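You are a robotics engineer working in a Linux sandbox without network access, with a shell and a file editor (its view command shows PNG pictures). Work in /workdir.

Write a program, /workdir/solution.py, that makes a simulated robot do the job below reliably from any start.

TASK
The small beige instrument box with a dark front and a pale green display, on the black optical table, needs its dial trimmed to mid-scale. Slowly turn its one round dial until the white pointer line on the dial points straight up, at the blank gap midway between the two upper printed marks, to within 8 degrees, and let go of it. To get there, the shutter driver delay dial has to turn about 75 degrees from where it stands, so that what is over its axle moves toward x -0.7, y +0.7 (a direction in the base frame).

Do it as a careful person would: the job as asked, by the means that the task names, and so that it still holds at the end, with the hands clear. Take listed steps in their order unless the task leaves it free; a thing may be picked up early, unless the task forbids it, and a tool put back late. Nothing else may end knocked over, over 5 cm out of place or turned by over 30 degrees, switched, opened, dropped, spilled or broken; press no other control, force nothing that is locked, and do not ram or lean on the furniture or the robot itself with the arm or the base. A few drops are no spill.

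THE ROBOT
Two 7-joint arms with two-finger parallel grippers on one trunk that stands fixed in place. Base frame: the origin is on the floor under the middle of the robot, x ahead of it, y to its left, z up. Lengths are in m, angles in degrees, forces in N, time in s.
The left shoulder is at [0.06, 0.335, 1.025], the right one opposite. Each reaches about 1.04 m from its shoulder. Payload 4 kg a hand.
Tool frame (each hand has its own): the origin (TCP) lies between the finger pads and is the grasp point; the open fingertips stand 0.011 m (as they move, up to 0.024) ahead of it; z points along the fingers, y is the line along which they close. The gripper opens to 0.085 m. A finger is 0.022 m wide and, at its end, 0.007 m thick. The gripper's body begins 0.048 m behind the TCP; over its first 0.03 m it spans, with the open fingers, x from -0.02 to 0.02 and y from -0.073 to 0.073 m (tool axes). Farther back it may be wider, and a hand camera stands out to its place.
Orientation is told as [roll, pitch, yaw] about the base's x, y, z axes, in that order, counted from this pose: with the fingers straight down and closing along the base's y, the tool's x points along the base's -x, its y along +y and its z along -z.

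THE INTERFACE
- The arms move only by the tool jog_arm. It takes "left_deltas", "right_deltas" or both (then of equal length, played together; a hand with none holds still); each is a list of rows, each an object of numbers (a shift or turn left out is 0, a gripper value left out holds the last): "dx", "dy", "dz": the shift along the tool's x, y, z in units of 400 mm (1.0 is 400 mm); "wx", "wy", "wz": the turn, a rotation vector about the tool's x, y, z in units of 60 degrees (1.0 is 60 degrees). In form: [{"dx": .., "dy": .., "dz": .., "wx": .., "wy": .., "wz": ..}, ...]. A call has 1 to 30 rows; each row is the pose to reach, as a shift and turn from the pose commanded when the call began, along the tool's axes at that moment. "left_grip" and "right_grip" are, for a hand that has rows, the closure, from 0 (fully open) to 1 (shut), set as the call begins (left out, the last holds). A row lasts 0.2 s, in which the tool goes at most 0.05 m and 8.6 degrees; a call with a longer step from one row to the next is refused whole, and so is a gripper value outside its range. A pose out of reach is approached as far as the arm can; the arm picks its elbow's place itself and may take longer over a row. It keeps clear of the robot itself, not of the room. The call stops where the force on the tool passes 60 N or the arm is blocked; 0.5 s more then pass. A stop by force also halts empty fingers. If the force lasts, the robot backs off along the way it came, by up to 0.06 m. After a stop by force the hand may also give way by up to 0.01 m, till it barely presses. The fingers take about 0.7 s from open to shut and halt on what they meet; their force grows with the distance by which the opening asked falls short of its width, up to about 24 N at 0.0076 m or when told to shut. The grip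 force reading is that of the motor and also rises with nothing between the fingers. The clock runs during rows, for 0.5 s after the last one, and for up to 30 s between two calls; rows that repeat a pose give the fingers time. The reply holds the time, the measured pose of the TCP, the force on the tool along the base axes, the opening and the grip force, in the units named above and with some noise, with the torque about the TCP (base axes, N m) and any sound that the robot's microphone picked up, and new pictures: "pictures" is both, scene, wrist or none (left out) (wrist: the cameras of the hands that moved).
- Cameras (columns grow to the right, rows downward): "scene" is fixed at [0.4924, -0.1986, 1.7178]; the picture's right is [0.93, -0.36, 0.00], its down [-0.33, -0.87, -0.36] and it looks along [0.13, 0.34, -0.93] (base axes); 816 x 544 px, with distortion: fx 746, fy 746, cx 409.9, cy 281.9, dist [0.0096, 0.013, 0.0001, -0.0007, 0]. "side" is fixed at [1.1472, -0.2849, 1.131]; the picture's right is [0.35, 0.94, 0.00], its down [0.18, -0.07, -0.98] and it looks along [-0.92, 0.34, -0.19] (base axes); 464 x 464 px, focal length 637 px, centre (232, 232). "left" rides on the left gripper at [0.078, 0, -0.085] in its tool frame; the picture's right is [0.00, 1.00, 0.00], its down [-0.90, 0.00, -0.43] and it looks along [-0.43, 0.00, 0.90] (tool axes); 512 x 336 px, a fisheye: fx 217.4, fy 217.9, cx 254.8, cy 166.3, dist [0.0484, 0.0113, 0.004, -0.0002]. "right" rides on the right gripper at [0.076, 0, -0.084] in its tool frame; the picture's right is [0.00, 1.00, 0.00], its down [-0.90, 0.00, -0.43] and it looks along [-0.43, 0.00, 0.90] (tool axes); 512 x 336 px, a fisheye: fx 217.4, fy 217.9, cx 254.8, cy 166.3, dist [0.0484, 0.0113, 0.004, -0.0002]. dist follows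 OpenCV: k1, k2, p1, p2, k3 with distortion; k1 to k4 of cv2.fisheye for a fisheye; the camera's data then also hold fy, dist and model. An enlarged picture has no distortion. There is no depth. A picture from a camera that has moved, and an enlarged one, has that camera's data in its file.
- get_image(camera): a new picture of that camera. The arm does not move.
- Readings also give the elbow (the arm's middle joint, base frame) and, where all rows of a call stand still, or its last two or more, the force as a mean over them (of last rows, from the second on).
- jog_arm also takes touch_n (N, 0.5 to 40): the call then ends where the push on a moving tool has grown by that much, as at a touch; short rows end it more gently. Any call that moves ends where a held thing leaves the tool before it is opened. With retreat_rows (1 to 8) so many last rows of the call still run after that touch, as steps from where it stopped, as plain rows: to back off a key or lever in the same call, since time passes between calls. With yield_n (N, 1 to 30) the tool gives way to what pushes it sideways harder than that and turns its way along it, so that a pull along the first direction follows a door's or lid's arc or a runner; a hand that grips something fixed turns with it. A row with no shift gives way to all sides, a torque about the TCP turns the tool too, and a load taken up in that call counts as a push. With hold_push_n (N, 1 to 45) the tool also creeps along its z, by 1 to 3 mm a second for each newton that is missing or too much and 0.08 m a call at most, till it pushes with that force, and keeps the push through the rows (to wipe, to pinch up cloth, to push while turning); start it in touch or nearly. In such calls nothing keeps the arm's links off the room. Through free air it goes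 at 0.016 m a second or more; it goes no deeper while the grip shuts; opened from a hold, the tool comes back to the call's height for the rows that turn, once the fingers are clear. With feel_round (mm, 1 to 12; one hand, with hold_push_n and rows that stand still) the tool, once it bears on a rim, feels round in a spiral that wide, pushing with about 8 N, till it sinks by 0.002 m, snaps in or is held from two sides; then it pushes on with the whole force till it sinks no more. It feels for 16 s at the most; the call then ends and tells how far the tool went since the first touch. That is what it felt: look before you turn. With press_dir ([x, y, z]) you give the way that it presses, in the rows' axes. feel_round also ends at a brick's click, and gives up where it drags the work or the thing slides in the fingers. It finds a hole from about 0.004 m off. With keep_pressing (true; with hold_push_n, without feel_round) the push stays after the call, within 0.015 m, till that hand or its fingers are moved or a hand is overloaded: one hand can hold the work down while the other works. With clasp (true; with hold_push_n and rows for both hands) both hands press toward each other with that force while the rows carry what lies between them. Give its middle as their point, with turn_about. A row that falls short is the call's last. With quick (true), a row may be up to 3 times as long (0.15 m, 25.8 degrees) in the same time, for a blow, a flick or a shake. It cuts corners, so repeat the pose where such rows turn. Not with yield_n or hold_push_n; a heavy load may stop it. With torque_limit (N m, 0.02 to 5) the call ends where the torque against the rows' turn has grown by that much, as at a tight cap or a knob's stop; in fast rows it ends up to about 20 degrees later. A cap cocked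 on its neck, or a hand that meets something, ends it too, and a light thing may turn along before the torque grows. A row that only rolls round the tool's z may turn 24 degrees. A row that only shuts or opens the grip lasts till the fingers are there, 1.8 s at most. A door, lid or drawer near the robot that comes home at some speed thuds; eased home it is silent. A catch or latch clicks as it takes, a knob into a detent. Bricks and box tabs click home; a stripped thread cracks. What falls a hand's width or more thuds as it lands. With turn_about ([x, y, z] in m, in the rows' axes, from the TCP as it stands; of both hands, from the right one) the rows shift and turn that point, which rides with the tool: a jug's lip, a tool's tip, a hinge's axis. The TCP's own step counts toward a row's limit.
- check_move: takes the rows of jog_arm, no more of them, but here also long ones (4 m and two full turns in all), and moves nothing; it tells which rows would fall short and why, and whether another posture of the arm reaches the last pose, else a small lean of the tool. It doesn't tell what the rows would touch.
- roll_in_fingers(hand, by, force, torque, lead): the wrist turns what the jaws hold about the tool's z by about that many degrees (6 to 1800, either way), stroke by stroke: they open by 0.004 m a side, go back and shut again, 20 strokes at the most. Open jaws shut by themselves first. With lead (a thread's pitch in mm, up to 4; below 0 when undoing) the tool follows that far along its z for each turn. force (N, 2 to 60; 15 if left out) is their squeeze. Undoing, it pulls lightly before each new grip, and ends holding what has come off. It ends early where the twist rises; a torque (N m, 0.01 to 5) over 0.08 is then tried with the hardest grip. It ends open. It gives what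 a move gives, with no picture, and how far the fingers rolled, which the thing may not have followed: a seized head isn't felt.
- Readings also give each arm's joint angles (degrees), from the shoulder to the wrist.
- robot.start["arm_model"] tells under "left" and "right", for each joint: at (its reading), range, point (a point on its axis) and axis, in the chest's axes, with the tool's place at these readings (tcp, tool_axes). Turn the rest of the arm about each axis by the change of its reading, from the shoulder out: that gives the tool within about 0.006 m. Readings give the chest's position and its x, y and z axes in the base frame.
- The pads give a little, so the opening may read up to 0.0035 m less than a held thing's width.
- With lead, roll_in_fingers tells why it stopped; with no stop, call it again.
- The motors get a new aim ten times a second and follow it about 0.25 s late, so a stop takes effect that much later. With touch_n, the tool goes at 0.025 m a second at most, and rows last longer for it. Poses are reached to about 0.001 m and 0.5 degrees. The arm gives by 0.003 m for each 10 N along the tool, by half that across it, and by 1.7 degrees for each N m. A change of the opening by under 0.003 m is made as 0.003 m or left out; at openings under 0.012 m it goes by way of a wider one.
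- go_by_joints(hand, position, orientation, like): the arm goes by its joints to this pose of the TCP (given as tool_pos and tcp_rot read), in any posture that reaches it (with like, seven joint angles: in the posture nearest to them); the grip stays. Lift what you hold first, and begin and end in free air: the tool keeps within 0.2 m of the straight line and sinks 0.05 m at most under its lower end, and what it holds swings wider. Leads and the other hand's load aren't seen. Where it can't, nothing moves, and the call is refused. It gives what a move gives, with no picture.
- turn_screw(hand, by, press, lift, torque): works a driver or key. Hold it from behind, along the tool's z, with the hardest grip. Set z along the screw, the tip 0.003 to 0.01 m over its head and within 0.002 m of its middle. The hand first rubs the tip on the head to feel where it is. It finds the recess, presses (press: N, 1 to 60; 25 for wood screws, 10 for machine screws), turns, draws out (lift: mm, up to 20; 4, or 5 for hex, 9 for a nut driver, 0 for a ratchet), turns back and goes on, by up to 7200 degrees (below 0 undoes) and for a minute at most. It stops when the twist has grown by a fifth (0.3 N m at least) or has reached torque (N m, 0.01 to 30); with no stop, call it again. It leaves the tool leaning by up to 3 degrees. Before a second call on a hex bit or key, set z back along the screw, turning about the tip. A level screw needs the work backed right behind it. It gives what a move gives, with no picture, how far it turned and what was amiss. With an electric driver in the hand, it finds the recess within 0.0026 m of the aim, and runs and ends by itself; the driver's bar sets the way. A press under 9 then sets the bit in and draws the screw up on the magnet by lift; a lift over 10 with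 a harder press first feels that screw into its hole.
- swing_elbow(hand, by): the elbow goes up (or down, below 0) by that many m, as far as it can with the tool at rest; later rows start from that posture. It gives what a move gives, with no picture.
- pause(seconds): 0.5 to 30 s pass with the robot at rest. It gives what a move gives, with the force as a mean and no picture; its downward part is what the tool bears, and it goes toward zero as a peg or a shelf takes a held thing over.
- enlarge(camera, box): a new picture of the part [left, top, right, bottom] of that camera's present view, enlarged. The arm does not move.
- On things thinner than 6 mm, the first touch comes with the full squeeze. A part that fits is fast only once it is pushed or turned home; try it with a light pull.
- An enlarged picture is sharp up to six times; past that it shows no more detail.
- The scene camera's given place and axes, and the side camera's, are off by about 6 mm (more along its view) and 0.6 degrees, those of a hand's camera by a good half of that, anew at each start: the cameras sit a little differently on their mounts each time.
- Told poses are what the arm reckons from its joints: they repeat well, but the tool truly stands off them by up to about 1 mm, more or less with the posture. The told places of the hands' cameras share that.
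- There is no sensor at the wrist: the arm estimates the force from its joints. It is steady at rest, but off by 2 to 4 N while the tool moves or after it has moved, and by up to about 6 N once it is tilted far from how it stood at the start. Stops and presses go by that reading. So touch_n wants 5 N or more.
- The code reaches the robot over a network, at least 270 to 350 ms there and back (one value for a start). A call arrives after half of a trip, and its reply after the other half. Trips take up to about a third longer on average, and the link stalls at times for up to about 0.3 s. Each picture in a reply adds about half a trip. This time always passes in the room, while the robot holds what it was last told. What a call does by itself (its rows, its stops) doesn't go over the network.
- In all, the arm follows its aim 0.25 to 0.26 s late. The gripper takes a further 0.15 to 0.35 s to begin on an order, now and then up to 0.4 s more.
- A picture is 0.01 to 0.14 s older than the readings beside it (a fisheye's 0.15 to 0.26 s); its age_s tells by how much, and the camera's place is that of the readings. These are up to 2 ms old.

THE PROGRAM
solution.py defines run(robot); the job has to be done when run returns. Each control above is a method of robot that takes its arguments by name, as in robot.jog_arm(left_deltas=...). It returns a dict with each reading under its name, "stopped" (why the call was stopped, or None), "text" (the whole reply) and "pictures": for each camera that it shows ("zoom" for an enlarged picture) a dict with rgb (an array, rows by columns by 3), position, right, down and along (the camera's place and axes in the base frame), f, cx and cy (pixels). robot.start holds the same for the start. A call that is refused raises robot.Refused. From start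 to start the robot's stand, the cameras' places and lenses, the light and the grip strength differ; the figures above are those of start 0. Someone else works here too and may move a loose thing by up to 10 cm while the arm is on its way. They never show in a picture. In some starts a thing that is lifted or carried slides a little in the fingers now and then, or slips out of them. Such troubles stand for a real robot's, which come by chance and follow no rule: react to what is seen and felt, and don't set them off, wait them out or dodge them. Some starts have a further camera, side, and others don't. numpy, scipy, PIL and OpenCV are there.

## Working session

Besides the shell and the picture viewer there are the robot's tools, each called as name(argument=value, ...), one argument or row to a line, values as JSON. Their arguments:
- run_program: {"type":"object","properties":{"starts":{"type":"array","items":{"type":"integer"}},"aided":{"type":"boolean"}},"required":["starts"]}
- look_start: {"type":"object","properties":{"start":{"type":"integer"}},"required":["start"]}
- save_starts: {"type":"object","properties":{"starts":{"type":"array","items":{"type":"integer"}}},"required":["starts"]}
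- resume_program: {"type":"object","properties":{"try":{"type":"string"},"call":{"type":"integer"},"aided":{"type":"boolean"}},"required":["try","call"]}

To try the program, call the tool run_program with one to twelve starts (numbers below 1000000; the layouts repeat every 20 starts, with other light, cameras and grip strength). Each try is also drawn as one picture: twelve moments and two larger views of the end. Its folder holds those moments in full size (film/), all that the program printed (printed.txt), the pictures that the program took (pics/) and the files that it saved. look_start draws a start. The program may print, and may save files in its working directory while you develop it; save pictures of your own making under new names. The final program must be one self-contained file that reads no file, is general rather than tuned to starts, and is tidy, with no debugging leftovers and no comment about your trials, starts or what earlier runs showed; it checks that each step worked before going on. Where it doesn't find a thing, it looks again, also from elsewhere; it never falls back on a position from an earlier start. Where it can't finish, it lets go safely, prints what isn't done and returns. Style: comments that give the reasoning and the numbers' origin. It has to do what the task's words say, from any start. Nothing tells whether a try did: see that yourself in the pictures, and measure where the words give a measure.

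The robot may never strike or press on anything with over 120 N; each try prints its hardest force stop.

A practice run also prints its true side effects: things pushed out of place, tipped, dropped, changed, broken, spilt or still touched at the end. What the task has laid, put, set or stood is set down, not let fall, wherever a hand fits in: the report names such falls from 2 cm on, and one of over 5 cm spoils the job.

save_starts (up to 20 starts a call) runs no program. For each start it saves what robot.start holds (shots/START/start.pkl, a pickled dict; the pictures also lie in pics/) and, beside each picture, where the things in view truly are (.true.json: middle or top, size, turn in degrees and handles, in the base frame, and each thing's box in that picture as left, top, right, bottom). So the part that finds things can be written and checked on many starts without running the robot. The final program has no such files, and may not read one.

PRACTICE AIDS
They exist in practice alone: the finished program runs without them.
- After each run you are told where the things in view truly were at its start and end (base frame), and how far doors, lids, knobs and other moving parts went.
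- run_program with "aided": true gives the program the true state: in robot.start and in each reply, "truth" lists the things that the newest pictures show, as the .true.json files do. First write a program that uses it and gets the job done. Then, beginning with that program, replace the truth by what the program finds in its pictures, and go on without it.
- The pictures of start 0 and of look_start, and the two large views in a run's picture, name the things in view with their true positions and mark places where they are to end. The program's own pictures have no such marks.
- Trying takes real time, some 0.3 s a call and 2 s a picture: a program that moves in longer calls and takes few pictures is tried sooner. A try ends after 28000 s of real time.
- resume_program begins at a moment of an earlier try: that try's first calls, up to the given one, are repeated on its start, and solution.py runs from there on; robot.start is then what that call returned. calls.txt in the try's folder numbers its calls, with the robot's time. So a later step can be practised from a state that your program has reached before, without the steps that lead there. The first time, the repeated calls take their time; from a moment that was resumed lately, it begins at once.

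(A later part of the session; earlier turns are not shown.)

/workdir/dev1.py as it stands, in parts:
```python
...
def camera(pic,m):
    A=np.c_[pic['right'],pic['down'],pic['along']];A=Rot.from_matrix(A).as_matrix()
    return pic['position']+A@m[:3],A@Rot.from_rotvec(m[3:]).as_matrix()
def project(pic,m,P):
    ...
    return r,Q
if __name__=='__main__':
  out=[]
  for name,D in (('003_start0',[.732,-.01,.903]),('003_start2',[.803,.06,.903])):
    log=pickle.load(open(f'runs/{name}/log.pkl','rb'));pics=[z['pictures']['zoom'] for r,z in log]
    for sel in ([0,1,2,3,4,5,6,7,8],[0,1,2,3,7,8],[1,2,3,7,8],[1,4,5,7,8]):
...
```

View /workdir/v.png

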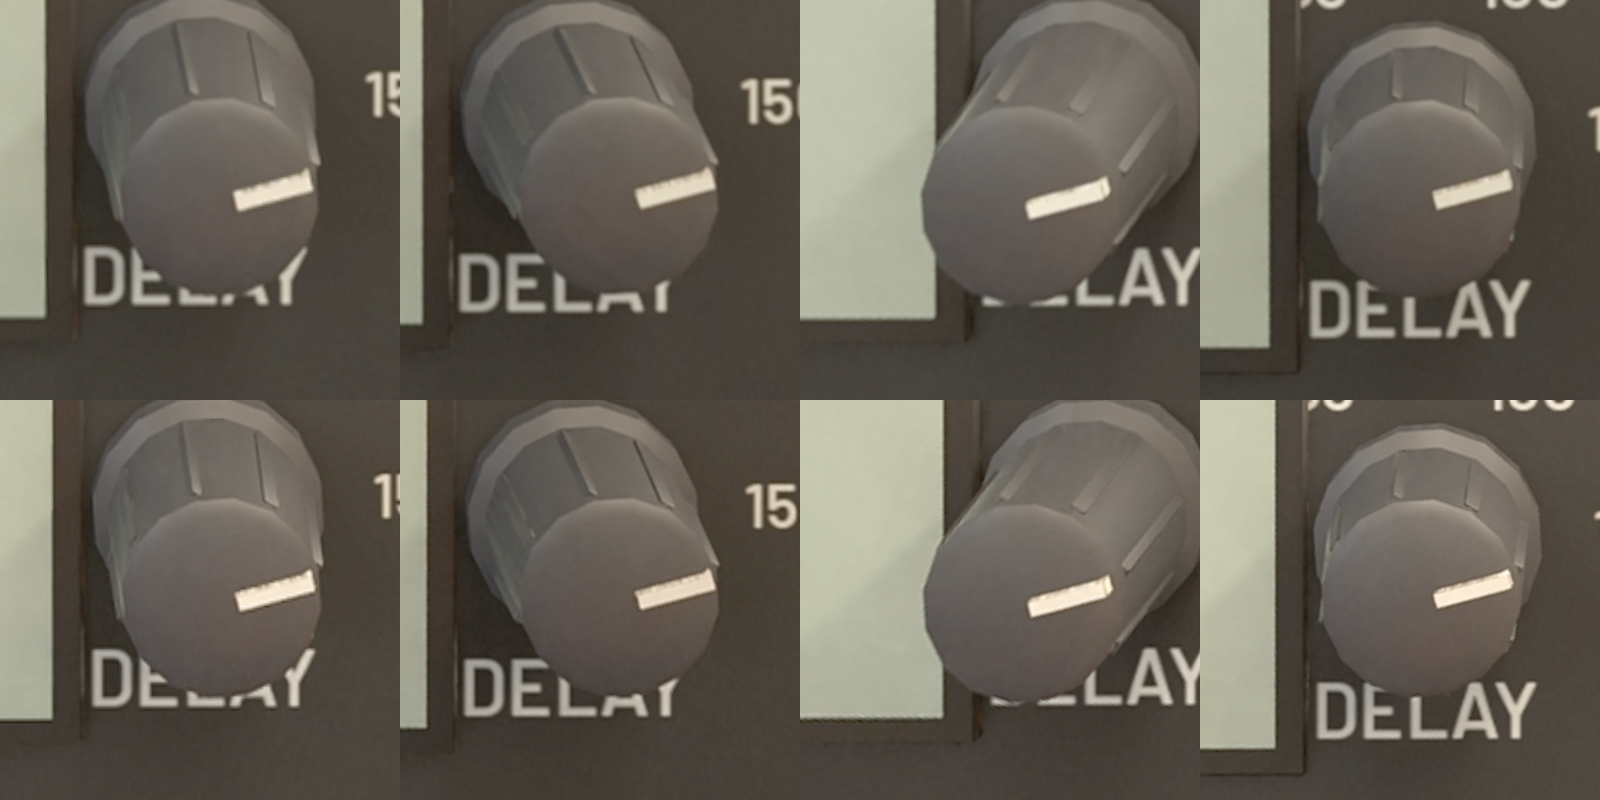

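```bash
cd /workdir; cat > solution.py <<'E'
"""Trim the shutter driver's delay dial so that its pointer stands straight up.

The dial is dark on a dark panel, so the right hand's camera finds the pale display next
to it instead: a rectangle of known size fixes the panel's place and heading. A few views
from different sides also tell how the camera really sits on the hand. The dial is then
turned in short, slow strokes, and the pointer is read again after each has let go.

Lengths are in m and angles in degrees, unless a comment says otherwise.
"""
from dataclasses import dataclass

import cv2
import numpy as np
from scipy.ndimage import map_coordinates
from scipy.optimize import least_squares
from scipy.spatial.transform import Rotation

UP = np.array([0.0, 0.0, 1.0])

# The instrument's own dimensions, triangulated from enlarged wrist pictures.
DISPLAY_SIZE = np.array([0.0445, 0.0457])  # width and height of the pale glass
DIAL_ASIDE = 0.039                         # the axle: right of the glass's middle, level with it
DIAL_PROUD = 0.015                         # the dial's face stands so far before the glass
DIAL_RADIUS = 0.0098                       # of that face
POINTER_LENGTH, POINTER_WIDTH = 0.008, 0.002
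POINTER_MIDDLE = 0.0055                    # from the axle

# The task has the dial's top move along (-0.7, 0.7), so the axle runs along (0.7, 0.7).
# That only aims the search; the panel's heading is measured.
AXLE_HEADING = 45.0

# The search starts in free air, at about the height where the hands wait, and as near to
# the trunk as the elbow can fold with the hand level. Each further lookout is a shift
# from there and a turn to the left.
LOOKOUT = np.array([0.56, -0.19, 1.06])
LOOKOUTS = [((0.0, 0.0, 0.0), 0), ((0.0, 0.0, -0.05), 0), ((0.0, 0.06, 0.0), -25),
            ((0.04, -0.06, 0.0), 15), ((0.02, 0.02, 0.10), 0)]
# Joint angles with the elbow up and the last joint in mid-range, free to roll both ways.
POSTURE = [-10, 45, -15, 130, 40, -80, 0]

# The axle is only 0.053 over the table and the wrist is about as thick, so the fingers
# slope down a little, and roll by 20 degrees a side at most to keep the knuckles high.
SLOPE = 8.0
STROKE_MAX = 40.0
# (swing to the left, slope, roll) of the calibrating views. The rolls show the camera's
# offset across the tool, the 30 degrees between the two sides its offset along it.
SURVEY = [(-15, 22, -30), (-15, 22, 30), (8, 3, 25), (8, 3, -25)]
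LOOK_DISTANCE = 0.13  # TCP to panel; from here the fingers hide none of the display

FULL_OPENING = 0.085
CLEAR_OPENING = 0.036  # 8 mm of air on each side of the dial
HOLD_OPENING = 0.012   # 7.6 mm under the dial's width gives the full squeeze
TIP_AHEAD = 0.024      # nearly shut fingertips stand so far ahead of the TCP
GRIP_DEPTH = 0.010     # of the dial between the pads; leaves 5 mm to the display

GOOD_ENOUGH = 2.5      # well inside the task's 8 degrees
TOLERANCE = 8.0

FINGERS_DOWN = np.diag([-1.0, 1.0, -1.0])  # the tool's axes at roll = pitch = yaw = 0
TOLD_MOUNT = np.zeros(6)                   # the camera's shift and turn (rad) off its told pose


class Trouble(Exception):
    """A step did not work; the hand has to let go and start over."""


def turned(axis, degrees):
    return Rotation.from_rotvec(np.radians(degrees) * np.asarray(axis, float)).as_matrix()


def level(heading):
    return np.array([np.cos(np.radians(heading)), np.sin(np.radians(heading)), 0.0])


def hand_axes(heading, slope):
    """The tool's axes (columns) with the fingers toward a heading and the camera on top."""
    left = np.cross(UP, level(heading))
    return turned(left, slope) @ np.column_stack([UP, -left, level(heading)])


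# ---------------------------------------------------------------- seeing

@dataclass
class Panel:
    middle: np.ndarray  # of the display
    heading: float      # of the way into the panel; the box stands upright

    @property
    def inward(self):
        return level(self.heading)

    @property
    def right(self):
        return np.cross(self.inward, UP)

    @property
    def dial_face(self):
        return self.middle + DIAL_ASIDE * self.right - DIAL_PROUD * self.inward

    def corners(self):
        """The display's corners, clockwise from top left."""
        half = np.array([[-1, 1], [1, 1], [1, -1], [-1, -1]]) * DISPLAY_SIZE / 2
        return self.middle + half @ np.array([self.right, UP])


class View:
    """An enlarged picture (it has no distortion) and the display's corners in it."""

    def __init__(self, picture, quad):
        self.rgb = picture["rgb"]
        self.place = np.asarray(picture["position"], float)
        axes = np.column_stack([picture["right"], picture["down"], picture["along"]])
        self.axes = Rotation.from_matrix(axes).as_matrix()
        self.focal = picture["f"]
        self.centre = np.array([picture["cx"], picture["cy"]])
        self.side = np.sqrt(cv2.contourArea(quad.astype(np.float32)))

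        rays = np.column_stack([(quad - self.centre) / self.focal, np.ones(4)]) @ self.axes.T
        self.ray = rays.mean(axis=0)
        right = np.cross(self.ray, UP)
        right /= np.linalg.norm(right)
        up = np.cross(right, self.ray)
        self.corners = quad[np.argsort(-np.arctan2(rays @ up, rays @ right))]

    def project(self, points, mount):
        axes = self.axes @ Rotation.from_rotvec(mount[3:]).as_matrix()
        seen = (points - self.place - self.axes @ mount[:3]) @ axes
        return seen[..., :2] / seen[..., 2:] * self.focal + self.centre

    def misfit(self, panel, mount):
        """The corners' errors as lengths on the display."""
        error = self.project(panel.corners(), mount) - self.corners
        return error.ravel() * DISPLAY_SIZE.mean() / self.side


@dataclass
class Sighting:
    view: View
    panel: Panel
    pointer: float  # clockwise from straight up


def rms(values):
    return float(np.sqrt(np.mean(np.square(values))))


def pale_quads(rgb, least_side):
    """Four-sided pale patches in a dark surround, the greenest first.

    Light and colour cast vary, so a ladder of thresholds is tried and colour only ranks.
    """
    green = cv2.GaussianBlur(rgb[..., 1], (0, 0), 0.7)
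    brush = np.ones((least_side // 4 | 1,) * 2, np.uint8)  # rubs out the lettering
    found = []
    for threshold in (110, 80, 150, 55, 190, 38, 25):
        mask = cv2.morphologyEx((green > threshold).astype(np.uint8), cv2.MORPH_OPEN, brush)
        for outline in cv2.findContours(mask, cv2.RETR_LIST, cv2.CHAIN_APPROX_NONE)[0]:
            area, hull = cv2.contourArea(outline), cv2.convexHull(outline)
            if area < least_side ** 2 or len(hull) < 4:
                continue
            quad = cv2.approxPolyN(hull.astype(np.float32), 4).reshape(4, 2)
            sides = np.linalg.norm(quad - np.roll(quad, 1, axis=0), axis=1)
            middle = quad.mean(axis=0)
            if area < 0.85 * cv2.contourArea(quad) or sides.max() > 2.2 * sides.min():
                continue
            if any(np.linalg.norm(middle - q.mean(axis=0)) < sides.min() / 4 for _, q in found):
                continue
            inside = cv2.fillConvexPoly(np.zeros_like(mask), np.int32(quad), 1) > 0
            wider = np.int32(middle + 1.4 * (quad - middle))
            around = (cv2.fillConvexPoly(np.zeros_like(mask), wider, 1) > 0) & ~inside
            r, g, b = np.median(rgb[inside], axis=0) + 1
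            if around.any() and g > 1.7 * np.median(green[around]):
                found.append((g / max(r, b), quad.astype(float)))
    return [quad for _, quad in sorted(found, key=lambda item: -item[0])]


def sharpen(rgb, quad):
    """The quad's corners to a fraction of a pixel, from lines fitted to its edges."""
    green = cv2.GaussianBlur(rgb[..., 1].astype(np.float32), (0, 0), 1.0)
    # The dark bezel is 6 % of the display's width: stay on it.
    reach = 0.04 * np.sqrt(cv2.contourArea(quad.astype(np.float32)))
    across = np.linspace(-reach, reach, 41)
    lines = []
    for a, b in zip(quad, np.roll(quad, -1, axis=0)):
        outward = np.array([b[1] - a[1], a[0] - b[0]]) / np.linalg.norm(b - a)
        outward *= np.sign(outward @ (a - quad.mean(axis=0)))
        stations = a + np.linspace(0.08, 0.92, 40)[:, None] * (b - a)
        spots = stations[:, None] + across[:, None] * outward
        profile = map_coordinates(green, [spots[..., 1], spots[..., 0]], order=1, mode="nearest")
        pale, dark = profile[:, :4].mean(axis=1), profile[:, -4:].mean(axis=1)
        share = np.clip((profile - dark[:, None]) / np.maximum(pale - dark, 1)[:, None], 0, 1)
        edge = stations + (reach * (2 * share.mean(axis=1) - 1))[:, None] * outward
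        dx, dy, x, y = cv2.fitLine(edge.astype(np.float32), cv2.DIST_L1, 0, 0.01, 0.01).ravel()
        lines.append(np.array([dy, -dx, dx * y - dy * x], float))
    crossings = np.cross(np.roll(lines, 1, axis=0), lines)
    return crossings[:, :2] / crossings[:, 2:]


def locate(view, mount):
    """The upright panel that fits one view best."""
    depth = view.focal * DISPLAY_SIZE.mean() / view.side
    guess = [*(view.place + depth * view.ray), np.degrees(np.arctan2(view.ray[1], view.ray[0]))]
    x = least_squares(lambda x: 1000 * view.misfit(Panel(x[:3], x[3]), mount), guess,
                      x_scale=[0.001, 0.001, 0.001, 1]).x
    return Panel(x[:3], x[3])


def read_pointer(view, panel, mount):
    """The pointer's angle, clockwise from straight up, or None if no pointer is there."""
    pixel = 0.0001
    ticks = np.arange(-110, 111) * pixel
    x, y = np.meshgrid(ticks, ticks)
    spots = view.project(panel.dial_face + x[..., None] * panel.right + y[..., None] * UP, mount)
    face = map_coordinates(view.rgb.mean(axis=2), [spots[..., 1], spots[..., 0]], order=1)
    face = cv2.GaussianBlur(face, (0, 0), 1.5)
    disc = np.hypot(x, y) < DIAL_RADIUS + 0.0005
    # The pointer covers 5 % of the face, so the top 2 % of the brightness lie on it.
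    dark, white = np.percentile(face[disc], [50, 98])
    if white < 1.4 * dark:
        return None
    count, labels = cv2.connectedComponents((disc & (face > (dark + white) / 2)).astype(np.uint8))
    for label in range(1, count):
        bar = np.column_stack([x[labels == label], y[labels == label]])
        if len(bar) * pixel ** 2 < 0.4 * POINTER_LENGTH * POINTER_WIDTH:
            continue
        spread, directions = np.linalg.eigh(np.cov(bar.T))
        width, length = np.sqrt(12 * spread)  # a uniform bar's variance is its size^2 / 12
        middle = bar.mean(axis=0)
        along = directions[:, 1] * np.sign(directions[:, 1] @ middle)
        # A bar that lies radially where the pointer belongs also confirms the axle's place.
        if (abs(length - POINTER_LENGTH) < 0.002 and width < 1.8 * POINTER_WIDTH
                and np.linalg.norm(middle - POINTER_MIDDLE * along) < 0.002):
            return float(np.degrees(np.arctan2(along[0], along[1])))
    return None


def sight(robot, mount):
    """Look with the hand at rest: a display with the dial beside it, or None."""
    wide = robot.get_image(camera="right")["pictures"]["right"]["rgb"]
    size = np.array(wide.shape[1::-1])
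    for patch in pale_quads(wide, least_side=9)[:4]:
        # The dial ends 1.15 display widths from the display's middle.
        half = int(min(1.55 * np.sqrt(cv2.contourArea(patch.astype(np.float32))), size[1] / 2))
        middle = np.clip(patch.mean(axis=0), half, size - half).astype(int)
        box = [*(middle - half).tolist(), *(middle + half).tolist()]
        zoom = robot.enlarge(camera="right", box=box)["pictures"]["zoom"]
        for quad in pale_quads(zoom["rgb"], least_side=60)[:2]:
            quad = sharpen(zoom["rgb"], sharpen(zoom["rgb"], quad))
            if not np.isfinite(quad).all():
                continue
            view = View(zoom, quad)
            panel = locate(view, mount)
            if rms(view.misfit(panel, mount)) > 0.0007:
                continue
            pointer = read_pointer(view, panel, mount)
            if pointer is not None:
                return Sighting(view, panel, pointer)
    return None


# ---------------------------------------------------------------- moving

class Hand:
    """The right hand. Rows count from the pose last commanded, so that pose is kept here."""

    def __init__(self, robot):
        self.robot = robot
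        self.reading = robot.start
        self.place, self.axes = self.measured()
        self.at_dial = False

    def measured(self):
        turn = Rotation.from_euler("xyz", self.reading["right_tcp_rot"], degrees=True)
        return np.array(self.reading["right_tool_pos"], float), turn.as_matrix() @ FINGERS_DOWN

    def arrived(self, place, axes):
        """Take note of where the last call ended; True if that is the pose asked."""
        now, now_axes = self.measured()
        askew = np.degrees(Rotation.from_matrix(axes.T @ now_axes).magnitude())
        there = not self.reading["stopped"] and np.linalg.norm(now - place) < 0.003 and askew < 2
        self.place, self.axes = (place, axes) if there else (now, now_axes)
        return there

    def swing_to(self, place, axes):
        """Go by the joints, which alone can choose the wrist's posture."""
        angles = Rotation.from_matrix(axes @ FINGERS_DOWN).as_euler("xyz", degrees=True)
        self.reading = self.robot.go_by_joints(hand="right", position=place.tolist(),
                                               orientation=angles.tolist(), like=POSTURE)
        return self.arrived(place, axes)

    def follow(self, poses, **options):
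        """Pass through the poses, one a row; True if the hand reached the last."""
        for first in range(0, len(poses), 30):
            part, rows = poses[first:first + 30], []
            for place, axes in part:
                shift = self.axes.T @ (place - self.place) / 0.4
                turn = Rotation.from_matrix(self.axes.T @ axes).as_rotvec(degrees=True) / 60
                rows.append(dict(zip(("dx", "dy", "dz", "wx", "wy", "wz"),
                                     [*shift.tolist(), *turn.tolist()])))
            self.reading = self.robot.jog_arm(right_deltas=rows, **options)
            if not self.arrived(*part[-1]):
                return False
        return True

    def go(self, place, axes, step=0.025, **options):
        """Go straight, by at most `step` and 6 degrees a row."""
        turn = Rotation.from_matrix(self.axes.T @ axes).as_rotvec()
        count = 1 + int(max(np.linalg.norm(place - self.place) / step,
                            np.degrees(np.linalg.norm(turn)) / 6))
        poses = [(self.place + t * (place - self.place),
                  self.axes @ Rotation.from_rotvec(t * turn).as_matrix())
                 for t in np.arange(1, count + 1) / count]
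        return self.follow(poses + poses[-1:], **options)

    def set_fingers(self, opening):
        """Ask for an opening and return the one reached. The fingers need up to 1.5 s."""
        self.reading = self.robot.jog_arm(right_deltas=[{"dz": 0.0}] * 6,
                                          right_grip=1 - opening / FULL_OPENING)
        return self.reading["right_opening"]

    def let_go(self):
        """Open, and only then draw straight back, so that the dial isn't dragged."""
        if not self.at_dial:
            return
        if not any(self.set_fingers(CLEAR_OPENING) > CLEAR_OPENING - 0.005 for _ in range(3)):
            raise Trouble("the fingers don't open")
        self.go(self.place - 0.05 * self.axes[:, 2], self.axes, step=0.01)
        self.at_dial = False


# ---------------------------------------------------------------- the job

def search(hand):
    """Find the panel from afar, from one lookout after another."""
    for shift, swing in LOOKOUTS:
        hand.go(LOOKOUT + shift, hand_axes(AXLE_HEADING + swing, SLOPE))
        seen = sight(hand.robot, TOLD_MOUNT)
        if seen:
            return seen.panel
    raise Trouble("no display with a dial beside it is in sight")


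def look_at(hand, panel, mount, swing=0, slope=SLOPE, roll=0, distance=LOOK_DISTANCE):
    """Point the fingers between display and dial from the given side, and look."""
    axes = hand_axes(panel.heading + swing, slope) @ turned([0, 0, 1], roll)
    aim = panel.middle + DIAL_ASIDE / 2 * panel.right
    if not hand.go(aim - distance * axes[:, 2], axes) and hand.reading["stopped"]:
        raise Trouble(f"stopped on the way to a view ({hand.reading['stopped']})")
    return sight(hand.robot, mount)


def calibrate(hand, panel):
    """Fit the panel and the camera's mount together to views from several sides.

    The camera sits millimetres off its told place, too much for a dial of 20 mm. That
    offset turns with the hand while the panel stays put, which tells the two apart.
    """
    views = []
    for swing, slope, roll in SURVEY + [(0, SLOPE, 0)]:
        seen = (look_at(hand, panel, TOLD_MOUNT, swing, slope, roll)
                or look_at(hand, panel, TOLD_MOUNT, swing, slope + 5, roll, LOOK_DISTANCE + 0.03))
        if not seen:
            raise Trouble("the panel was lost from sight")
        views.append(seen.view)
        panel = seen.panel

    def misfits(x):
        return np.concatenate([view.misfit(Panel(x[:3], x[3]), x[4:]) for view in views])

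    # Weights: the arm's told poses scatter by about 0.3 mm, the mount by 4 mm and 0.4 degrees.
    mount_spread = np.repeat([0.004, np.radians(0.4)], 3)
    x = least_squares(lambda x: np.concatenate([misfits(x) / 0.0003, x[4:] / mount_spread]),
                      [*panel.middle, panel.heading, *TOLD_MOUNT],
                      x_scale=[0.001, 0.001, 0.001, 1, *mount_spread]).x
    if rms(misfits(x)) > 0.0008 or np.abs(x[4:] / mount_spread).max() > 4:
        raise Trouble("the views of the panel disagree; it may have been moved")
    print(f"camera offset {np.round(1000 * x[4:7], 1)} mm, "
          f"views agree to {1000 * rms(misfits(x)):.2f} mm")
    return Panel(x[:3], x[3]), x[4:]


def inspect(hand, panel, mount):
    """Read the dial from straight ahead, once the panel is seen where it was expected."""
    distance = LOOK_DISTANCE
    for _ in range(4):
        seen = look_at(hand, panel, mount, distance=distance)
        if not seen:
            distance += 0.02
        elif np.linalg.norm(seen.panel.dial_face - panel.dial_face) > 0.003:
            panel = seen.panel
        else:
            return seen
    raise Trouble("the dial can't be read")


def stroke(hand, panel, degrees):
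    """Take the dial, turn it slowly by so many degrees clockwise, and let go."""
    def pose(roll, back=0.0):
        axes = turned(panel.inward, roll) @ hand_axes(panel.heading, SLOPE)
        tips = panel.dial_face + (GRIP_DEPTH - back) * panel.inward
        return tips - TIP_AHEAD * axes[:, 2], axes

    # The stroke is centred on the upright hand. The fingers line up 15 mm before the
    # dial and feel their way from there; touch_n stays above the force reading's drift.
    if not hand.go(*pose(-degrees / 2, back=GRIP_DEPTH + 0.015), step=0.015):
        raise Trouble("the hand didn't get in front of the dial")
    hand.at_dial = True
    if not hand.go(*pose(-degrees / 2), step=0.003, touch_n=8):
        raise Trouble("the fingers met something on the way over the dial")
    width = hand.set_fingers(HOLD_OPENING)
    if abs(width - 2 * DIAL_RADIUS) > 0.004:  # the pads give by up to 3.5 mm
        raise Trouble(f"the fingers shut to {1000 * width:.0f} mm, which isn't the dial")
    print('DBG', width, hand.reading['right_finger_force'], hand.reading['right_contact_force'], hand.reading['right_torque'], hand.reading['right_joint angles'], np.round(1000*(hand.measured()[0]-hand.place),1))
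    hand.robot.enlarge(camera='right', box=[176, 130, 336, 290])

    # 1.5 degrees a row is 7.5 degrees a second. A trim dial that resists isn't forced.
    rolls = np.linspace(-degrees / 2, degrees / 2, int(abs(degrees) / 1.5) + 2)[1:]
    if not hand.follow([pose(roll) for roll in rolls], torque_limit=1.0):
        print(f"the turn ended early ({hand.reading['stopped']})")
    print('DBG', hand.reading['right_opening'], hand.reading['right_finger_force'], hand.reading['right_contact_force'], hand.reading['right_torque'], hand.reading['right_joint angles'], np.round(1000*(hand.measured()[0]-hand.place),1))
    hand.robot.enlarge(camera='right', box=[176, 130, 336, 290])
    hand.let_go()


def trim(hand):
    """Turn and read until the pointer is up; return the last reading, made hands off."""
    panel, mount = calibrate(hand, search(hand))
    hand.set_fingers(CLEAR_OPENING)
    seen = inspect(hand, panel, mount)
    for _ in range(6):  # two strokes should do; the rest make up for slip
        print('DBG', np.round(1000*seen.panel.dial_face,1), seen.panel.heading)
        print(f"pointer at {seen.pointer:+.1f} degrees")
        if abs(seen.pointer) <= GOOD_ENOUGH:
            break
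        strokes_left = np.ceil(abs(seen.pointer) / STROKE_MAX)
        stroke(hand, seen.panel, -seen.pointer / strokes_left)
        seen = inspect(hand, seen.panel, mount)
    return seen.pointer


def take_up_lookout(hand):
    """Bring the hand from fingers down to nearly level, a little higher if need be."""
    for rise in (0.0, 0.04, 0.08):
        try:
            if hand.swing_to(LOOKOUT + rise * UP, hand_axes(AXLE_HEADING, SLOPE)):
                return True
        except hand.robot.Refused as refusal:
            print(f"no way to the lookout: {refusal}")
    return False


def run(robot):
    hand = Hand(robot)
    if not take_up_lookout(hand):
        print("NOT DONE: the hand couldn't be turned toward the box; the dial is untouched")
        return
    for _ in range(3):
        try:
            pointer = trim(hand)
        except (Trouble, robot.Refused) as trouble:
            print(f"trouble: {trouble}")
            try:
                hand.let_go()
            except (Trouble, robot.Refused) as worse:
                print(f"NOT DONE: the dial isn't trimmed and the hand isn't clear ({worse})")
                return
            continue
        hand.go(hand.place - 0.05 * hand.axes[:, 2], hand.axes)
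        verdict = "done" if abs(pointer) <= TOLERANCE else "NOT DONE"
        print(f"{verdict}: the pointer is {pointer:+.1f} degrees from straight up, hand clear")
        return
    print("NOT DONE: the pointer wasn't seen standing straight up; the hand has let go")
E
cat > t1.py <<'E'
import pickle,numpy as np,solution as S,time
for name in ('003_start0','003_start2'):
    for r,z in pickle.load(open(f'runs/{name}/log.pkl','rb')):
        t=time.time();w=S.pale_quads(r['pictures']['right']['rgb'],9);zoom=z['pictures']['zoom'];qs=S.pale_quads(zoom['rgb'],60)
        q=S.sharpen(zoom['rgb'],S.sharpen(zoom['rgb'],qs[0]));v=S.View(zoom,q);p=S.locate(v,S.TOLD_MOUNT)
        print(len(w),w[0].mean(0).round(),len(qs),(p.dial_face*1000).round(1),round(p.heading,1),round(S.rms(v.misfit(p,S.TOLD_MOUNT))*1000,2),S.read_pointer(v,p,S.TOLD_MOUNT),round(time.time()-t,2))
E
python3 t1.py
```

```text
11 [234. 176.] 2 [733.4 -14.3 903.2] 45.0 0.07 75.03807577373182 0.04
5 [241. 142.] 1 [734.7 -13.7 900.3] 44.8 0.08 74.52137405003084 0.03
4 [243. 136.] 1 [736.  -16.8 902.7] 44.8 0.1 75.2406176289524 0.03
5 [243. 153.] 1 [734.2 -14.8 899.2] 44.8 0.06 74.65300147669664 0.03
4 [240. 145.] 1 [731.7 -11.3 898.6] 44.8 0.12 73.87917154824315 0.03
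5 [244. 133.] 1 [733.9 -12.1 902. ] 44.8 0.06 74.41808990770545 0.03
7 [241. 142.] 2 [734.6 -14.6 898.7] 44.8 0.09 74.10073070446754 0.03
2 [240. 162.] 1 [734.6 -12.5 900.5] 44.9 0.05 74.529769857672 0.02
1 [240. 149.] 1 [735.8 -13.7 902.7] 44.8 0.05 74.31724380091136 0.03
9 [233. 150.] 1 [793.1  54.6 907.9] 44.8 0.07 74.54888805704812 0.03
5 [233. 141.] 1 [794.9  55.7 905.6] 44.9 0.08 74.30157060059638 0.03
5 [235. 135.] 1 [795.7  57.3 903.7] 44.9 0.08 73.91327780057824 0.03
8 [235. 154.] 1 [796.7  55.8 906.3] 44.8 0.05 74.26110980525675 0.03
3 [236. 147.] 1 [796.1  55.5 905.6] 44.9 0.36 74.10821965138626 0.03
5 [237. 131.] 1 [793.8  55.3 903.3] 44.8 0.09 74.41670209272456 0.03
6 [233. 142.] 2 [795.9  56.7 905.3] 44.8 0.08 73.73350264325681 0.03
2 [230. 162.] 2 [795.8  55.4 905.6] 44.9 0.05 74.28098624744939 0.03
2 [230. 150.] 1 [794.9  55.9 903.6] 44.7 0.06 73.86776317293096 0.03
```

run_program(
  starts=[0,1,2,3],
)

```text
start 0: the program ran to its end; ended at 78 s after 46 calls; force stops 0; side effects: none; picture: runs/004_start0/film.png
truly, at the start (base frame, m): shutter driver delay dial middle [0.732, -0.01, 0.903], turned to 165.0 degrees (shut 0.0, open 180.0); shutter driver power button middle [0.674, 0.056, 0.899], slid to -0.0 (shut 0.0, open 0.002); first gantry mirror tilt knob middle [0.529, 0.478, 1.017], turned to 0.0 degrees (shut -180.0, open 180.0); first gantry mirror pan knob middle [0.529, 0.512, 0.983], turned to -0.0 degrees (shut -180.0, open 180.0); shutter driver middle [0.792, 0.099, 0.905], turned -45.0 degrees
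truly, at the end (base frame, m): shutter driver delay dial middle [0.732, -0.01, 0.903], turned to 90.2 degrees (shut 0.0, open 180.0); shutter driver power button middle [0.674, 0.057, 0.899], slid to -0.0 (shut 0.0, open 0.002); shutter driver middle [0.792, 0.099, 0.905], turned -45.0 degrees; first gantry mirror tilt knob middle [0.529, 0.478, 1.017], turned to 0.0 degrees (shut -180.0, open 180.0); first gantry mirror pan knob middle [0.529, 0.512, 0.983], turned to -0.0 degrees (shut -180.0, open 180.0); infrared viewer card middle [0.99, -0.212, 0.85], turned 75.0 degrees
truly, parts that move: shutter driver delay dial turns from 0 (shut) to 180 (open) degrees: 165 at the start, 90.2 to 165 on the way, 90.2 at the end; shutter driver power button slides from 0 (shut) to 2 (open) mm: -0 at the start, -0 to -0 on the way, -0 at the end; first gantry mirror tilt knob turns from -180 (shut) to 180 (open) degrees: 0 at the start, 0 to 0 on the way, 0 at the end; first gantry mirror pan knob turns from -180 (shut) to 180 (open) degrees: -0 at the start, -0 to -0 on the way, -0 at the end
camera offset [-4.9  1.2 -6.8] mm, views agree to 0.27 mm
DBG [728.3 -15.5 903.7] 44.69138108079907
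pointer at +73.9 degrees
DBG 0.0217 21.8 [1.4, -1.5, 1.1] [-0.82, -0.15, 0.14] [-14.3, 67.2, -38.1, 102.2, 42.6, -47.3, -2.9] [ 0.1  0.1 -0.4]
DBG 0.0217 21.9 [1.0, -1.4, 0.8] [-0.48, -0.2, 0.08] [-3.3, 61.4, -24.2, 105.7, 32.6, -58.3, 28.7] [ 0.3  0.2 -0.1]
DBG [728.2 -15.5 903.9] 44.65518955099123
pointer at +29.4 degrees
DBG 0.0217 22.5 [0.5, -0.6, 1.0] [-0.78, -0.28, -0.15] [-12.4, 65.7, -35.1, 102.5, 42.1, -49.2, -1.4] [ 0.5  0.2 -0.5]
DBG 0.0217 22.5 [1.0, -1.7, 2.1] [-0.59, 0.01, 0.46] [-3.7, 61.5, -24.3, 105.3, 34.1, -57.8, 24.2] [0.1 0.4 0. ]
DBG [728.  -15.8 903.9] 44.56488325470754
pointer at +0.5 degrees
done: the pointer is +0.5 degrees from straight up, hand clear

start 1: the program ran to its end; ended at 79 s after 46 calls; force stops 0; side effects: none; picture: runs/004_start1/film.png
truly, at the start (base frame, m): shutter driver delay dial middle [0.803, -0.01, 0.903], turned to 165.0 degrees (shut 0.0, open 180.0); first gantry mirror tilt knob middle [0.6, 0.478, 1.017], turned to 0.0 degrees (shut -180.0, open 180.0); first gantry mirror pan knob middle [0.6, 0.512, 0.983], turned to -0.0 degrees (shut -180.0, open 180.0); shutter driver power button middle [0.745, 0.056, 0.899], slid to -0.0 (shut 0.0, open 0.002)
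truly, at the end (base frame, m): shutter driver delay dial middle [0.802, -0.01, 0.903], turned to 89.5 degrees (shut 0.0, open 180.0); shutter driver power button middle [0.745, 0.057, 0.899], slid to -0.0 (shut 0.0, open 0.002); shutter driver middle [0.863, 0.099, 0.905], turned -45.0 degrees; first gantry mirror tilt knob middle [0.6, 0.478, 1.017], turned to 0.0 degrees (shut -180.0, open 180.0); first gantry mirror pan knob middle [0.6, 0.512, 0.983], turned to -0.0 degrees (shut -180.0, open 180.0); infrared viewer card middle [1.061, -0.212, 0.85], turned 75.0 degrees
truly, parts that move: shutter driver delay dial turns from 0 (shut) to 180 (open) degrees: 165 at the start, 89.5 to 165 on the way, 89.5 at the end; first gantry mirror tilt knob turns from -180 (shut) to 180 (open) degrees: 0 at the start, 0 to 0 on the way, 0 at the end; first gantry mirror pan knob turns from -180 (shut) to 180 (open) degrees: -0 at the start, -0 to -0 on the way, -0 at the end; shutter driver power button slides from 0 (shut) to 2 (open) mm: -0 at the start, -0 to -0 on the way, -0 at the end
camera offset [ 0.4 -0.5 -2.1] mm, views agree to 0.11 mm
DBG [796.9 -16.  903. ] 45.15792128603675
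pointer at +74.5 degrees
DBG 0.0216 28.4 [1.3, -4.9, -2.2] [0.3, -0.03, 0.68] [-15.4, 72.3, -43.0, 87.2, 53.4, -35.5, -12.3] [-0.1 -0.3  0.1]
DBG 0.0211 28.6 [-1.3, -1.9, -2.5] [0.22, -0.44, -0.29] [-5.4, 65.6, -27.4, 91.5, 39.7, -47.6, 23.0] [-0.3  0.1  0.1]
DBG [796.8 -15.4 902.7] 45.069641859157024
pointer at +29.5 degrees
DBG 0.0216 30.6 [-1.5, -1.8, -2.3] [0.26, -0.06, 0.07] [-13.6, 70.8, -39.8, 87.7, 51.4, -38.0, -9.4] [0.  0.1 0.3]
DBG 0.0216 30.3 [-1.3, -3.2, -2.9] [0.46, -0.37, -0.24] [-5.6, 65.6, -27.6, 91.1, 40.5, -47.1, 18.6] [0.  0.  0.2]
DBG [796.4 -15.5 902.8] 44.926475586158034
pointer at -0.4 degrees
done: the pointer is -0.4 degrees from straight up, hand clear

start 2: the program ran to its end; ended at 79 s after 46 calls; force stops 0; side effects: none; picture: runs/004_start2/film.png
truly, at the start (base frame, m): shutter driver delay dial middle [0.803, 0.06, 0.903], turned to 165.0 degrees (shut 0.0, open 180.0); shutter driver power button middle [0.745, 0.127, 0.899], slid to -0.0 (shut 0.0, open 0.002); first gantry mirror tilt knob middle [0.6, 0.549, 1.017], turned to 0.0 degrees (shut -180.0, open 180.0)
truly, at the end (base frame, m): shutter driver delay dial middle [0.803, 0.06, 0.903], turned to 89.7 degrees (shut 0.0, open 180.0); shutter driver power button middle [0.745, 0.127, 0.899], slid to -0.0 (shut 0.0, open 0.002); shutter driver middle [0.863, 0.169, 0.905], turned -45.0 degrees; infrared viewer card middle [1.061, -0.142, 0.85], turned 75.0 degrees; first gantry mirror tilt knob middle [0.6, 0.549, 1.017], turned to 0.0 degrees (shut -180.0, open 180.0)
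truly, parts that move: shutter driver delay dial turns from 0 (shut) to 180 (open) degrees: 165 at the start, 89.7 to 165 on the way, 89.7 at the end; shutter driver power button slides from 0 (shut) to 2 (open) mm: -0 at the start, -0 to -0 on the way, -0 at the end; first gantry mirror tilt knob turns from -180 (shut) to 180 (open) degrees: 0 at the start, 0 to 0 on the way, 0 at the end
camera offset [1.8 0.8 1.8] mm, views agree to 0.15 mm
DBG [797.8  54.3 903.5] 44.84013884751858
pointer at +74.4 degrees
DBG 0.0216 26.1 [0.9, 5.0, 0.1] [-0.46, -0.08, -0.76] [-6.8, 72.8, -42.3, 83.5, 43.2, -35.4, -6.4] [0.6 0.2 0.4]
DBG 0.0216 26.0 [0.2, 7.5, -0.5] [-0.45, -0.28, -0.93] [4.2, 65.8, -24.8, 87.2, 30.9, -46.6, 24.5] [0.1 0.7 0.6]
DBG [797.7  54.  903.2] 44.844785790215695
pointer at +29.9 degrees
DBG 0.0216 27.9 [0.5, 4.6, 2.5] [-0.41, -0.1, -0.71] [-5.0, 71.3, -38.7, 84.2, 41.7, -38.2, -4.6] [ 0.1 -0.   0.5]
DBG 0.0216 27.8 [2.0, 4.0, 2.6] [-0.33, -0.23, -0.88] [3.8, 65.9, -25.0, 87.1, 31.9, -46.3, 20.2] [-0.3  0.4  0.6]
DBG [798.2  54.4 903.3] 44.947823835056646
pointer at -0.5 degrees
done: the pointer is -0.5 degrees from straight up, hand clear

start 3: the program ran to its end; ended at 78 s after 46 calls; force stops 0; side effects: none; picture: runs/004_start3/film.png
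truly, at the start (base frame, m): shutter driver delay dial middle [0.768, 0.025, 0.903], turned to 165.0 degrees (shut 0.0, open 180.0); shutter driver power button middle [0.71, 0.092, 0.899], slid to -0.0 (shut 0.0, open 0.002); first gantry mirror tilt knob middle [0.565, 0.513, 1.017], turned to 0.0 degrees (shut -180.0, open 180.0); first gantry mirror pan knob middle [0.565, 0.547, 0.983], turned to -0.0 degrees (shut -180.0, open 180.0); shutter driver middle [0.827, 0.134, 0.905], turned -45.0 degrees
truly, at the end (base frame, m): shutter driver delay dial middle [0.768, 0.025, 0.903], turned to 89.6 degrees (shut 0.0, open 180.0); shutter driver power button middle [0.71, 0.092, 0.899], slid to -0.0 (shut 0.0, open 0.002); shutter driver middle [0.827, 0.134, 0.905], turned -45.0 degrees; first gantry mirror tilt knob middle [0.565, 0.513, 1.017], turned to 0.0 degrees (shut -180.0, open 180.0); first gantry mirror pan knob middle [0.565, 0.547, 0.983], turned to -0.0 degrees (shut -180.0, open 180.0); infrared viewer card middle [1.025, -0.177, 0.85], turned 75.0 degrees
truly, parts that move: shutter driver delay dial turns from 0 (shut) to 180 (open) degrees: 165 at the start, 89.6 to 165 on the way, 89.6 at the end; shutter driver power button slides from 0 (shut) to 2 (open) mm: -0 at the start, -0 to -0 on the way, -0 at the end; first gantry mirror tilt knob turns from -180 (shut) to 180 (open) degrees: 0 at the start, 0 to 0 on the way, 0 at the end; first gantry mirror pan knob turns from -180 (shut) to 180 (open) degrees: -0 at the start, -0 to -0 on the way, -0 at the end
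camera offset [ 0.7  1.8 -4. ] mm, views agree to 0.08 mm
DBG [762.3  19.3 903.2] 44.87353801765697
pointer at +74.3 degrees
DBG 0.0215 35.6 [-2.0, 0.7, 4.1] [-0.22, 0.48, -0.06] [-10.7, 69.6, -40.5, 93.7, 41.7, -41.4, -3.9] [-0.4  0.  -0. ]
DBG 0.0215 34.9 [-3.7, 2.0, 3.2] [-0.14, 0.31, -0.4] [0.4, 63.4, -24.9, 97.2, 31.2, -52.8, 27.3] [-0.8  0.5  0.1]
DBG [762.3  19.4 903.3] 44.901698246129754
pointer at +30.2 degrees
DBG 0.0215 35.7 [-2.6, 2.3, 4.5] [-0.33, 0.46, -0.22] [-8.9, 68.1, -37.2, 93.9, 41.1, -43.3, -2.7] [0.  0.  0.3]
DBG 0.0215 33.9 [-1.0, 2.3, 3.5] [-0.04, 0.38, -0.47] [0.2, 63.3, -24.8, 96.9, 32.1, -52.1, 22.8] [-0.2  0.4  0.5]
DBG [762.5  19.1 903.2] 44.8859024177355
pointer at -0.6 degrees
done: the pointer is -0.6 degrees from straight up, hand clear
```

```bash
cd /workdir; cat runs/004_start0/calls.txt | awk '{printf "%s:%s:%s  ",$1,$2,$4}'; ls runs/004_start0/pics | grep png | tr '\n' ' '; python3 -c "
from PIL import Image
import glob
W=Image.new('RGB',(400*5,800))
for k,s in enumerate((0,3)):
    f=sorted(glob.glob(f'runs/004_start{s}/pics/*zoom.png'))
    for j,i in enumerate((7,8,10,11,12)):
        W.paste(Image.open(f[i]).resize((400,400)).point(lambda v:255*(v/255)**.7),(400*j,400*k))
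W.save('v.png')
"
```

```text
1:9.7:go_by_joints  2:10.9:jog_arm  3:11.2:get_image  4:11.7:enlarge  5:14.5:jog_arm  6:14.8:get_image  7:15.2:enlarge  8:18.4:jog_arm  9:18.7:get_image  10:19.2:enlarge  11:21.6:jog_arm  12:21.9:get_image  13:22.4:enlarge  14:25.3:jog_arm  15:25.6:get_image  16:26.1:enlarge  17:28.3:jog_arm  18:28.6:get_image  19:29.1:enlarge  20:31.9:jog_arm  21:33.1:jog_arm  22:33.4:get_image  23:33.9:enlarge  24:36.2:jog_arm  25:39.0:jog_arm  26:41.6:jog_arm  27:42.0:enlarge  28:47.9:jog_arm  29:48.2:enlarge  30:50.8:jog_arm  31:52.8:jog_arm  32:54.6:jog_arm  33:54.9:get_image  34:55.4:enlarge  35:57.8:jog_arm  36:60.6:jog_arm  37:63.2:jog_arm  38:63.5:enlarge  39:68.5:jog_arm  40:68.8:enlarge  41:71.3:jog_arm  42:73.6:jog_arm  43:75.2:jog_arm  44:75.5:get_image  45:76.0:enlarge  46:77.6:jog_arm  000_left.png 000_right.png 000_scene.png 000_side.png 004_right.png 005_zoom.png 007_right.png 009_zoom.png 011_right.png 012_zoom.png 015_right.png 016_zoom.png 018_right.png 019_zoom.png 022_right.png 023_zoom.png 026_right.png 028_zoom.png 033_zoom.png 036_zoom.png 041_right.png 042_zoom.png 047_zoom.png 050_zoom.png 055_right.png 056_zoom.png 
```

View /workdir/v.png

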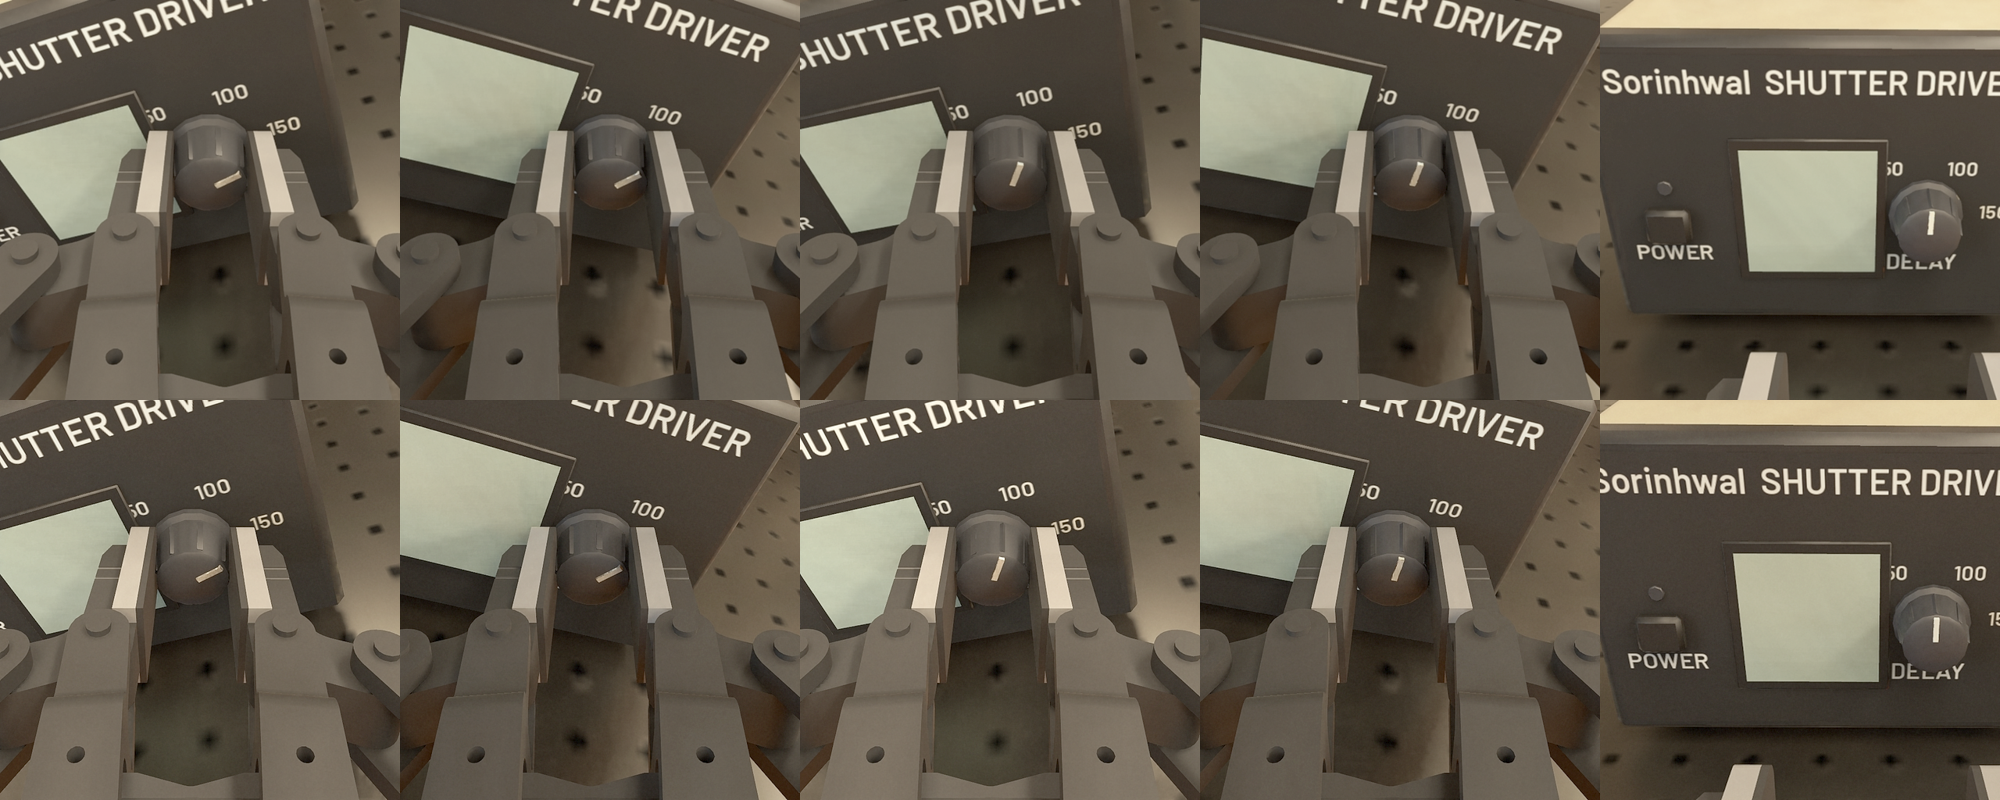

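```bash
cd /workdir; cat > t2.py <<'E'
import glob,json,sys,numpy as np,solution as S
from PIL import Image
from scipy.optimize import least_squares
def load(f):
    p={k:np.array(v) if isinstance(v,list) else v for k,v in json.load(open(f[:-3]+'json')).items()};p['rgb']=np.array(Image.open(f).convert('RGB'));return p
def view(p):
    q=S.pale_quads(p['rgb'],60)[0];return S.View(p,S.sharpen(p['rgb'],S.sharpen(p['rgb'],q)))
if __name__=='__main__':
  for s in range(4):
    P=[load(f) for f in sorted(glob.glob(f'runs/004_start{s}/pics/*zoom.png'))]
    V=[view(p) for p in P[1:6]];pn=S.locate(V[-1],S.TOLD_MOUNT);sp=np.repeat([0.004, np.radians(0.4)], 3)
    x=least_squares(lambda x:np.r_[np.concatenate([v.misfit(S.Panel(x[:3],x[3]),x[4:]) for v in V])/.0003,x[4:]/sp],[*pn.middle,pn.heading,*S.TOLD_MOUNT],x_scale=[.001,.001,.001,1,*sp]).x
    m=x[4:];pn=S.locate(view(P[6]),m)
    print(s,[ (lambda a:a and round(a,1))(S.read_pointer(S.View(p,np.array([[0,0],[1,0],[1,1],[0,1.]])),pn,m)) for p in P[6:]])
E
python3 t2.py
```

```text
0 [73.9, 72.8, 34.5, 29.4, 28.6, -1.1, 0.4]
1 [74.5, 72.9, 35.3, 29.5, 29.1, -0.7, -0.4]
2 [74.4, 73.2, 34.3, 30.0, 29.5, -0.5, -0.6]
3 [74.3, 72.6, 34.9, 30.0, 29.2, -0.9, -0.5]
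```

```bash
cd /workdir; grep -v -E "DBG|box=\[176" solution.py > base.py; cp base.py solution.py; cat >> solution.py <<'E'

def run(robot):
    hand = Hand(robot)
    jog = robot.jog_arm
    class R:
        def __getattr__(self, k): return getattr(robot, k)
        def jog_arm(self, **k):
            r = jog(**k)
            for l in r['text'].splitlines():
                if not l.startswith(('left_', 'right_', 'chest', 'clock', 'right joints')): print('   ', l)
            return r
    hand.robot = R()
    take_up_lookout(hand)
    panel, mount = calibrate(hand, search(hand))
    hand.set_fingers(CLEAR_OPENING)
    seen = inspect(hand, panel, mount)
    for d in (-5, -10, -20, -24, -12, -4, -10, 3, 9):
        stroke(hand, seen.panel, d)
        a = seen.pointer
        seen = inspect(hand, seen.panel, mount)
        print(f'{a:.1f} {d:+} -> {seen.pointer:.1f}')
E
```

```text
(no output)
```

run_program(
  starts=[4],
)

```text
start 4: the program ran to its end; ended at 197 s after 104 calls; force stops 0; side effects: none; picture: runs/005_start4/film.png
truly, at the start (base frame, m): shutter driver delay dial middle [0.732, -0.01, 0.903], turned to 165.0 degrees (shut 0.0, open 180.0); shutter driver power button middle [0.674, 0.056, 0.899], slid to -0.0 (shut 0.0, open 0.002); first gantry mirror tilt knob middle [0.529, 0.478, 1.017], turned to 0.0 degrees (shut -180.0, open 180.0); first gantry mirror pan knob middle [0.529, 0.512, 0.983], turned to -0.0 degrees (shut -180.0, open 180.0); shutter driver middle [0.792, 0.099, 0.905], turned -45.0 degrees
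truly, at the end (base frame, m): shutter driver delay dial middle [0.731, -0.009, 0.903], turned to 92.3 degrees (shut 0.0, open 180.0); shutter driver power button middle [0.674, 0.058, 0.899], slid to -0.0 (shut 0.0, open 0.002); shutter driver middle [0.792, 0.1, 0.905], turned -45.0 degrees; first gantry mirror tilt knob middle [0.529, 0.478, 1.017], turned to 0.0 degrees (shut -180.0, open 180.0); first gantry mirror pan knob middle [0.529, 0.512, 0.983], turned to -0.0 degrees (shut -180.0, open 180.0); infrared viewer card middle [0.99, -0.212, 0.85], turned 75.0 degrees
truly, parts that move: shutter driver delay dial turns from 0 (shut) to 180 (open) degrees: 165 at the start, 79.2 to 165.3 on the way, 92.3 at the end; shutter driver power button slides from 0 (shut) to 2 (open) mm: -0 at the start, -0 to -0 on the way, -0 at the end; first gantry mirror tilt knob turns from -180 (shut) to 180 (open) degrees: 0 at the start, 0 to 0 on the way, 0 at the end; first gantry mirror pan knob turns from -180 (shut) to 180 (open) degrees: -0 at the start, -0 to -0 on the way, -0 at the end
camera offset [ 0.6 -3.1  9.6] mm, views agree to 0.10 mm
73.9 -5 -> 70.2
70.2 -10 -> 59.4
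59.4 -20 -> 38.1
    heard: click
38.1 -24 -> 14.3
14.3 -12 -> 2.4
2.4 -4 -> -2.1
-2.1 -10 -> -10.8
-10.8 +3 -> -7.7
-7.7 +9 -> 2.3
```

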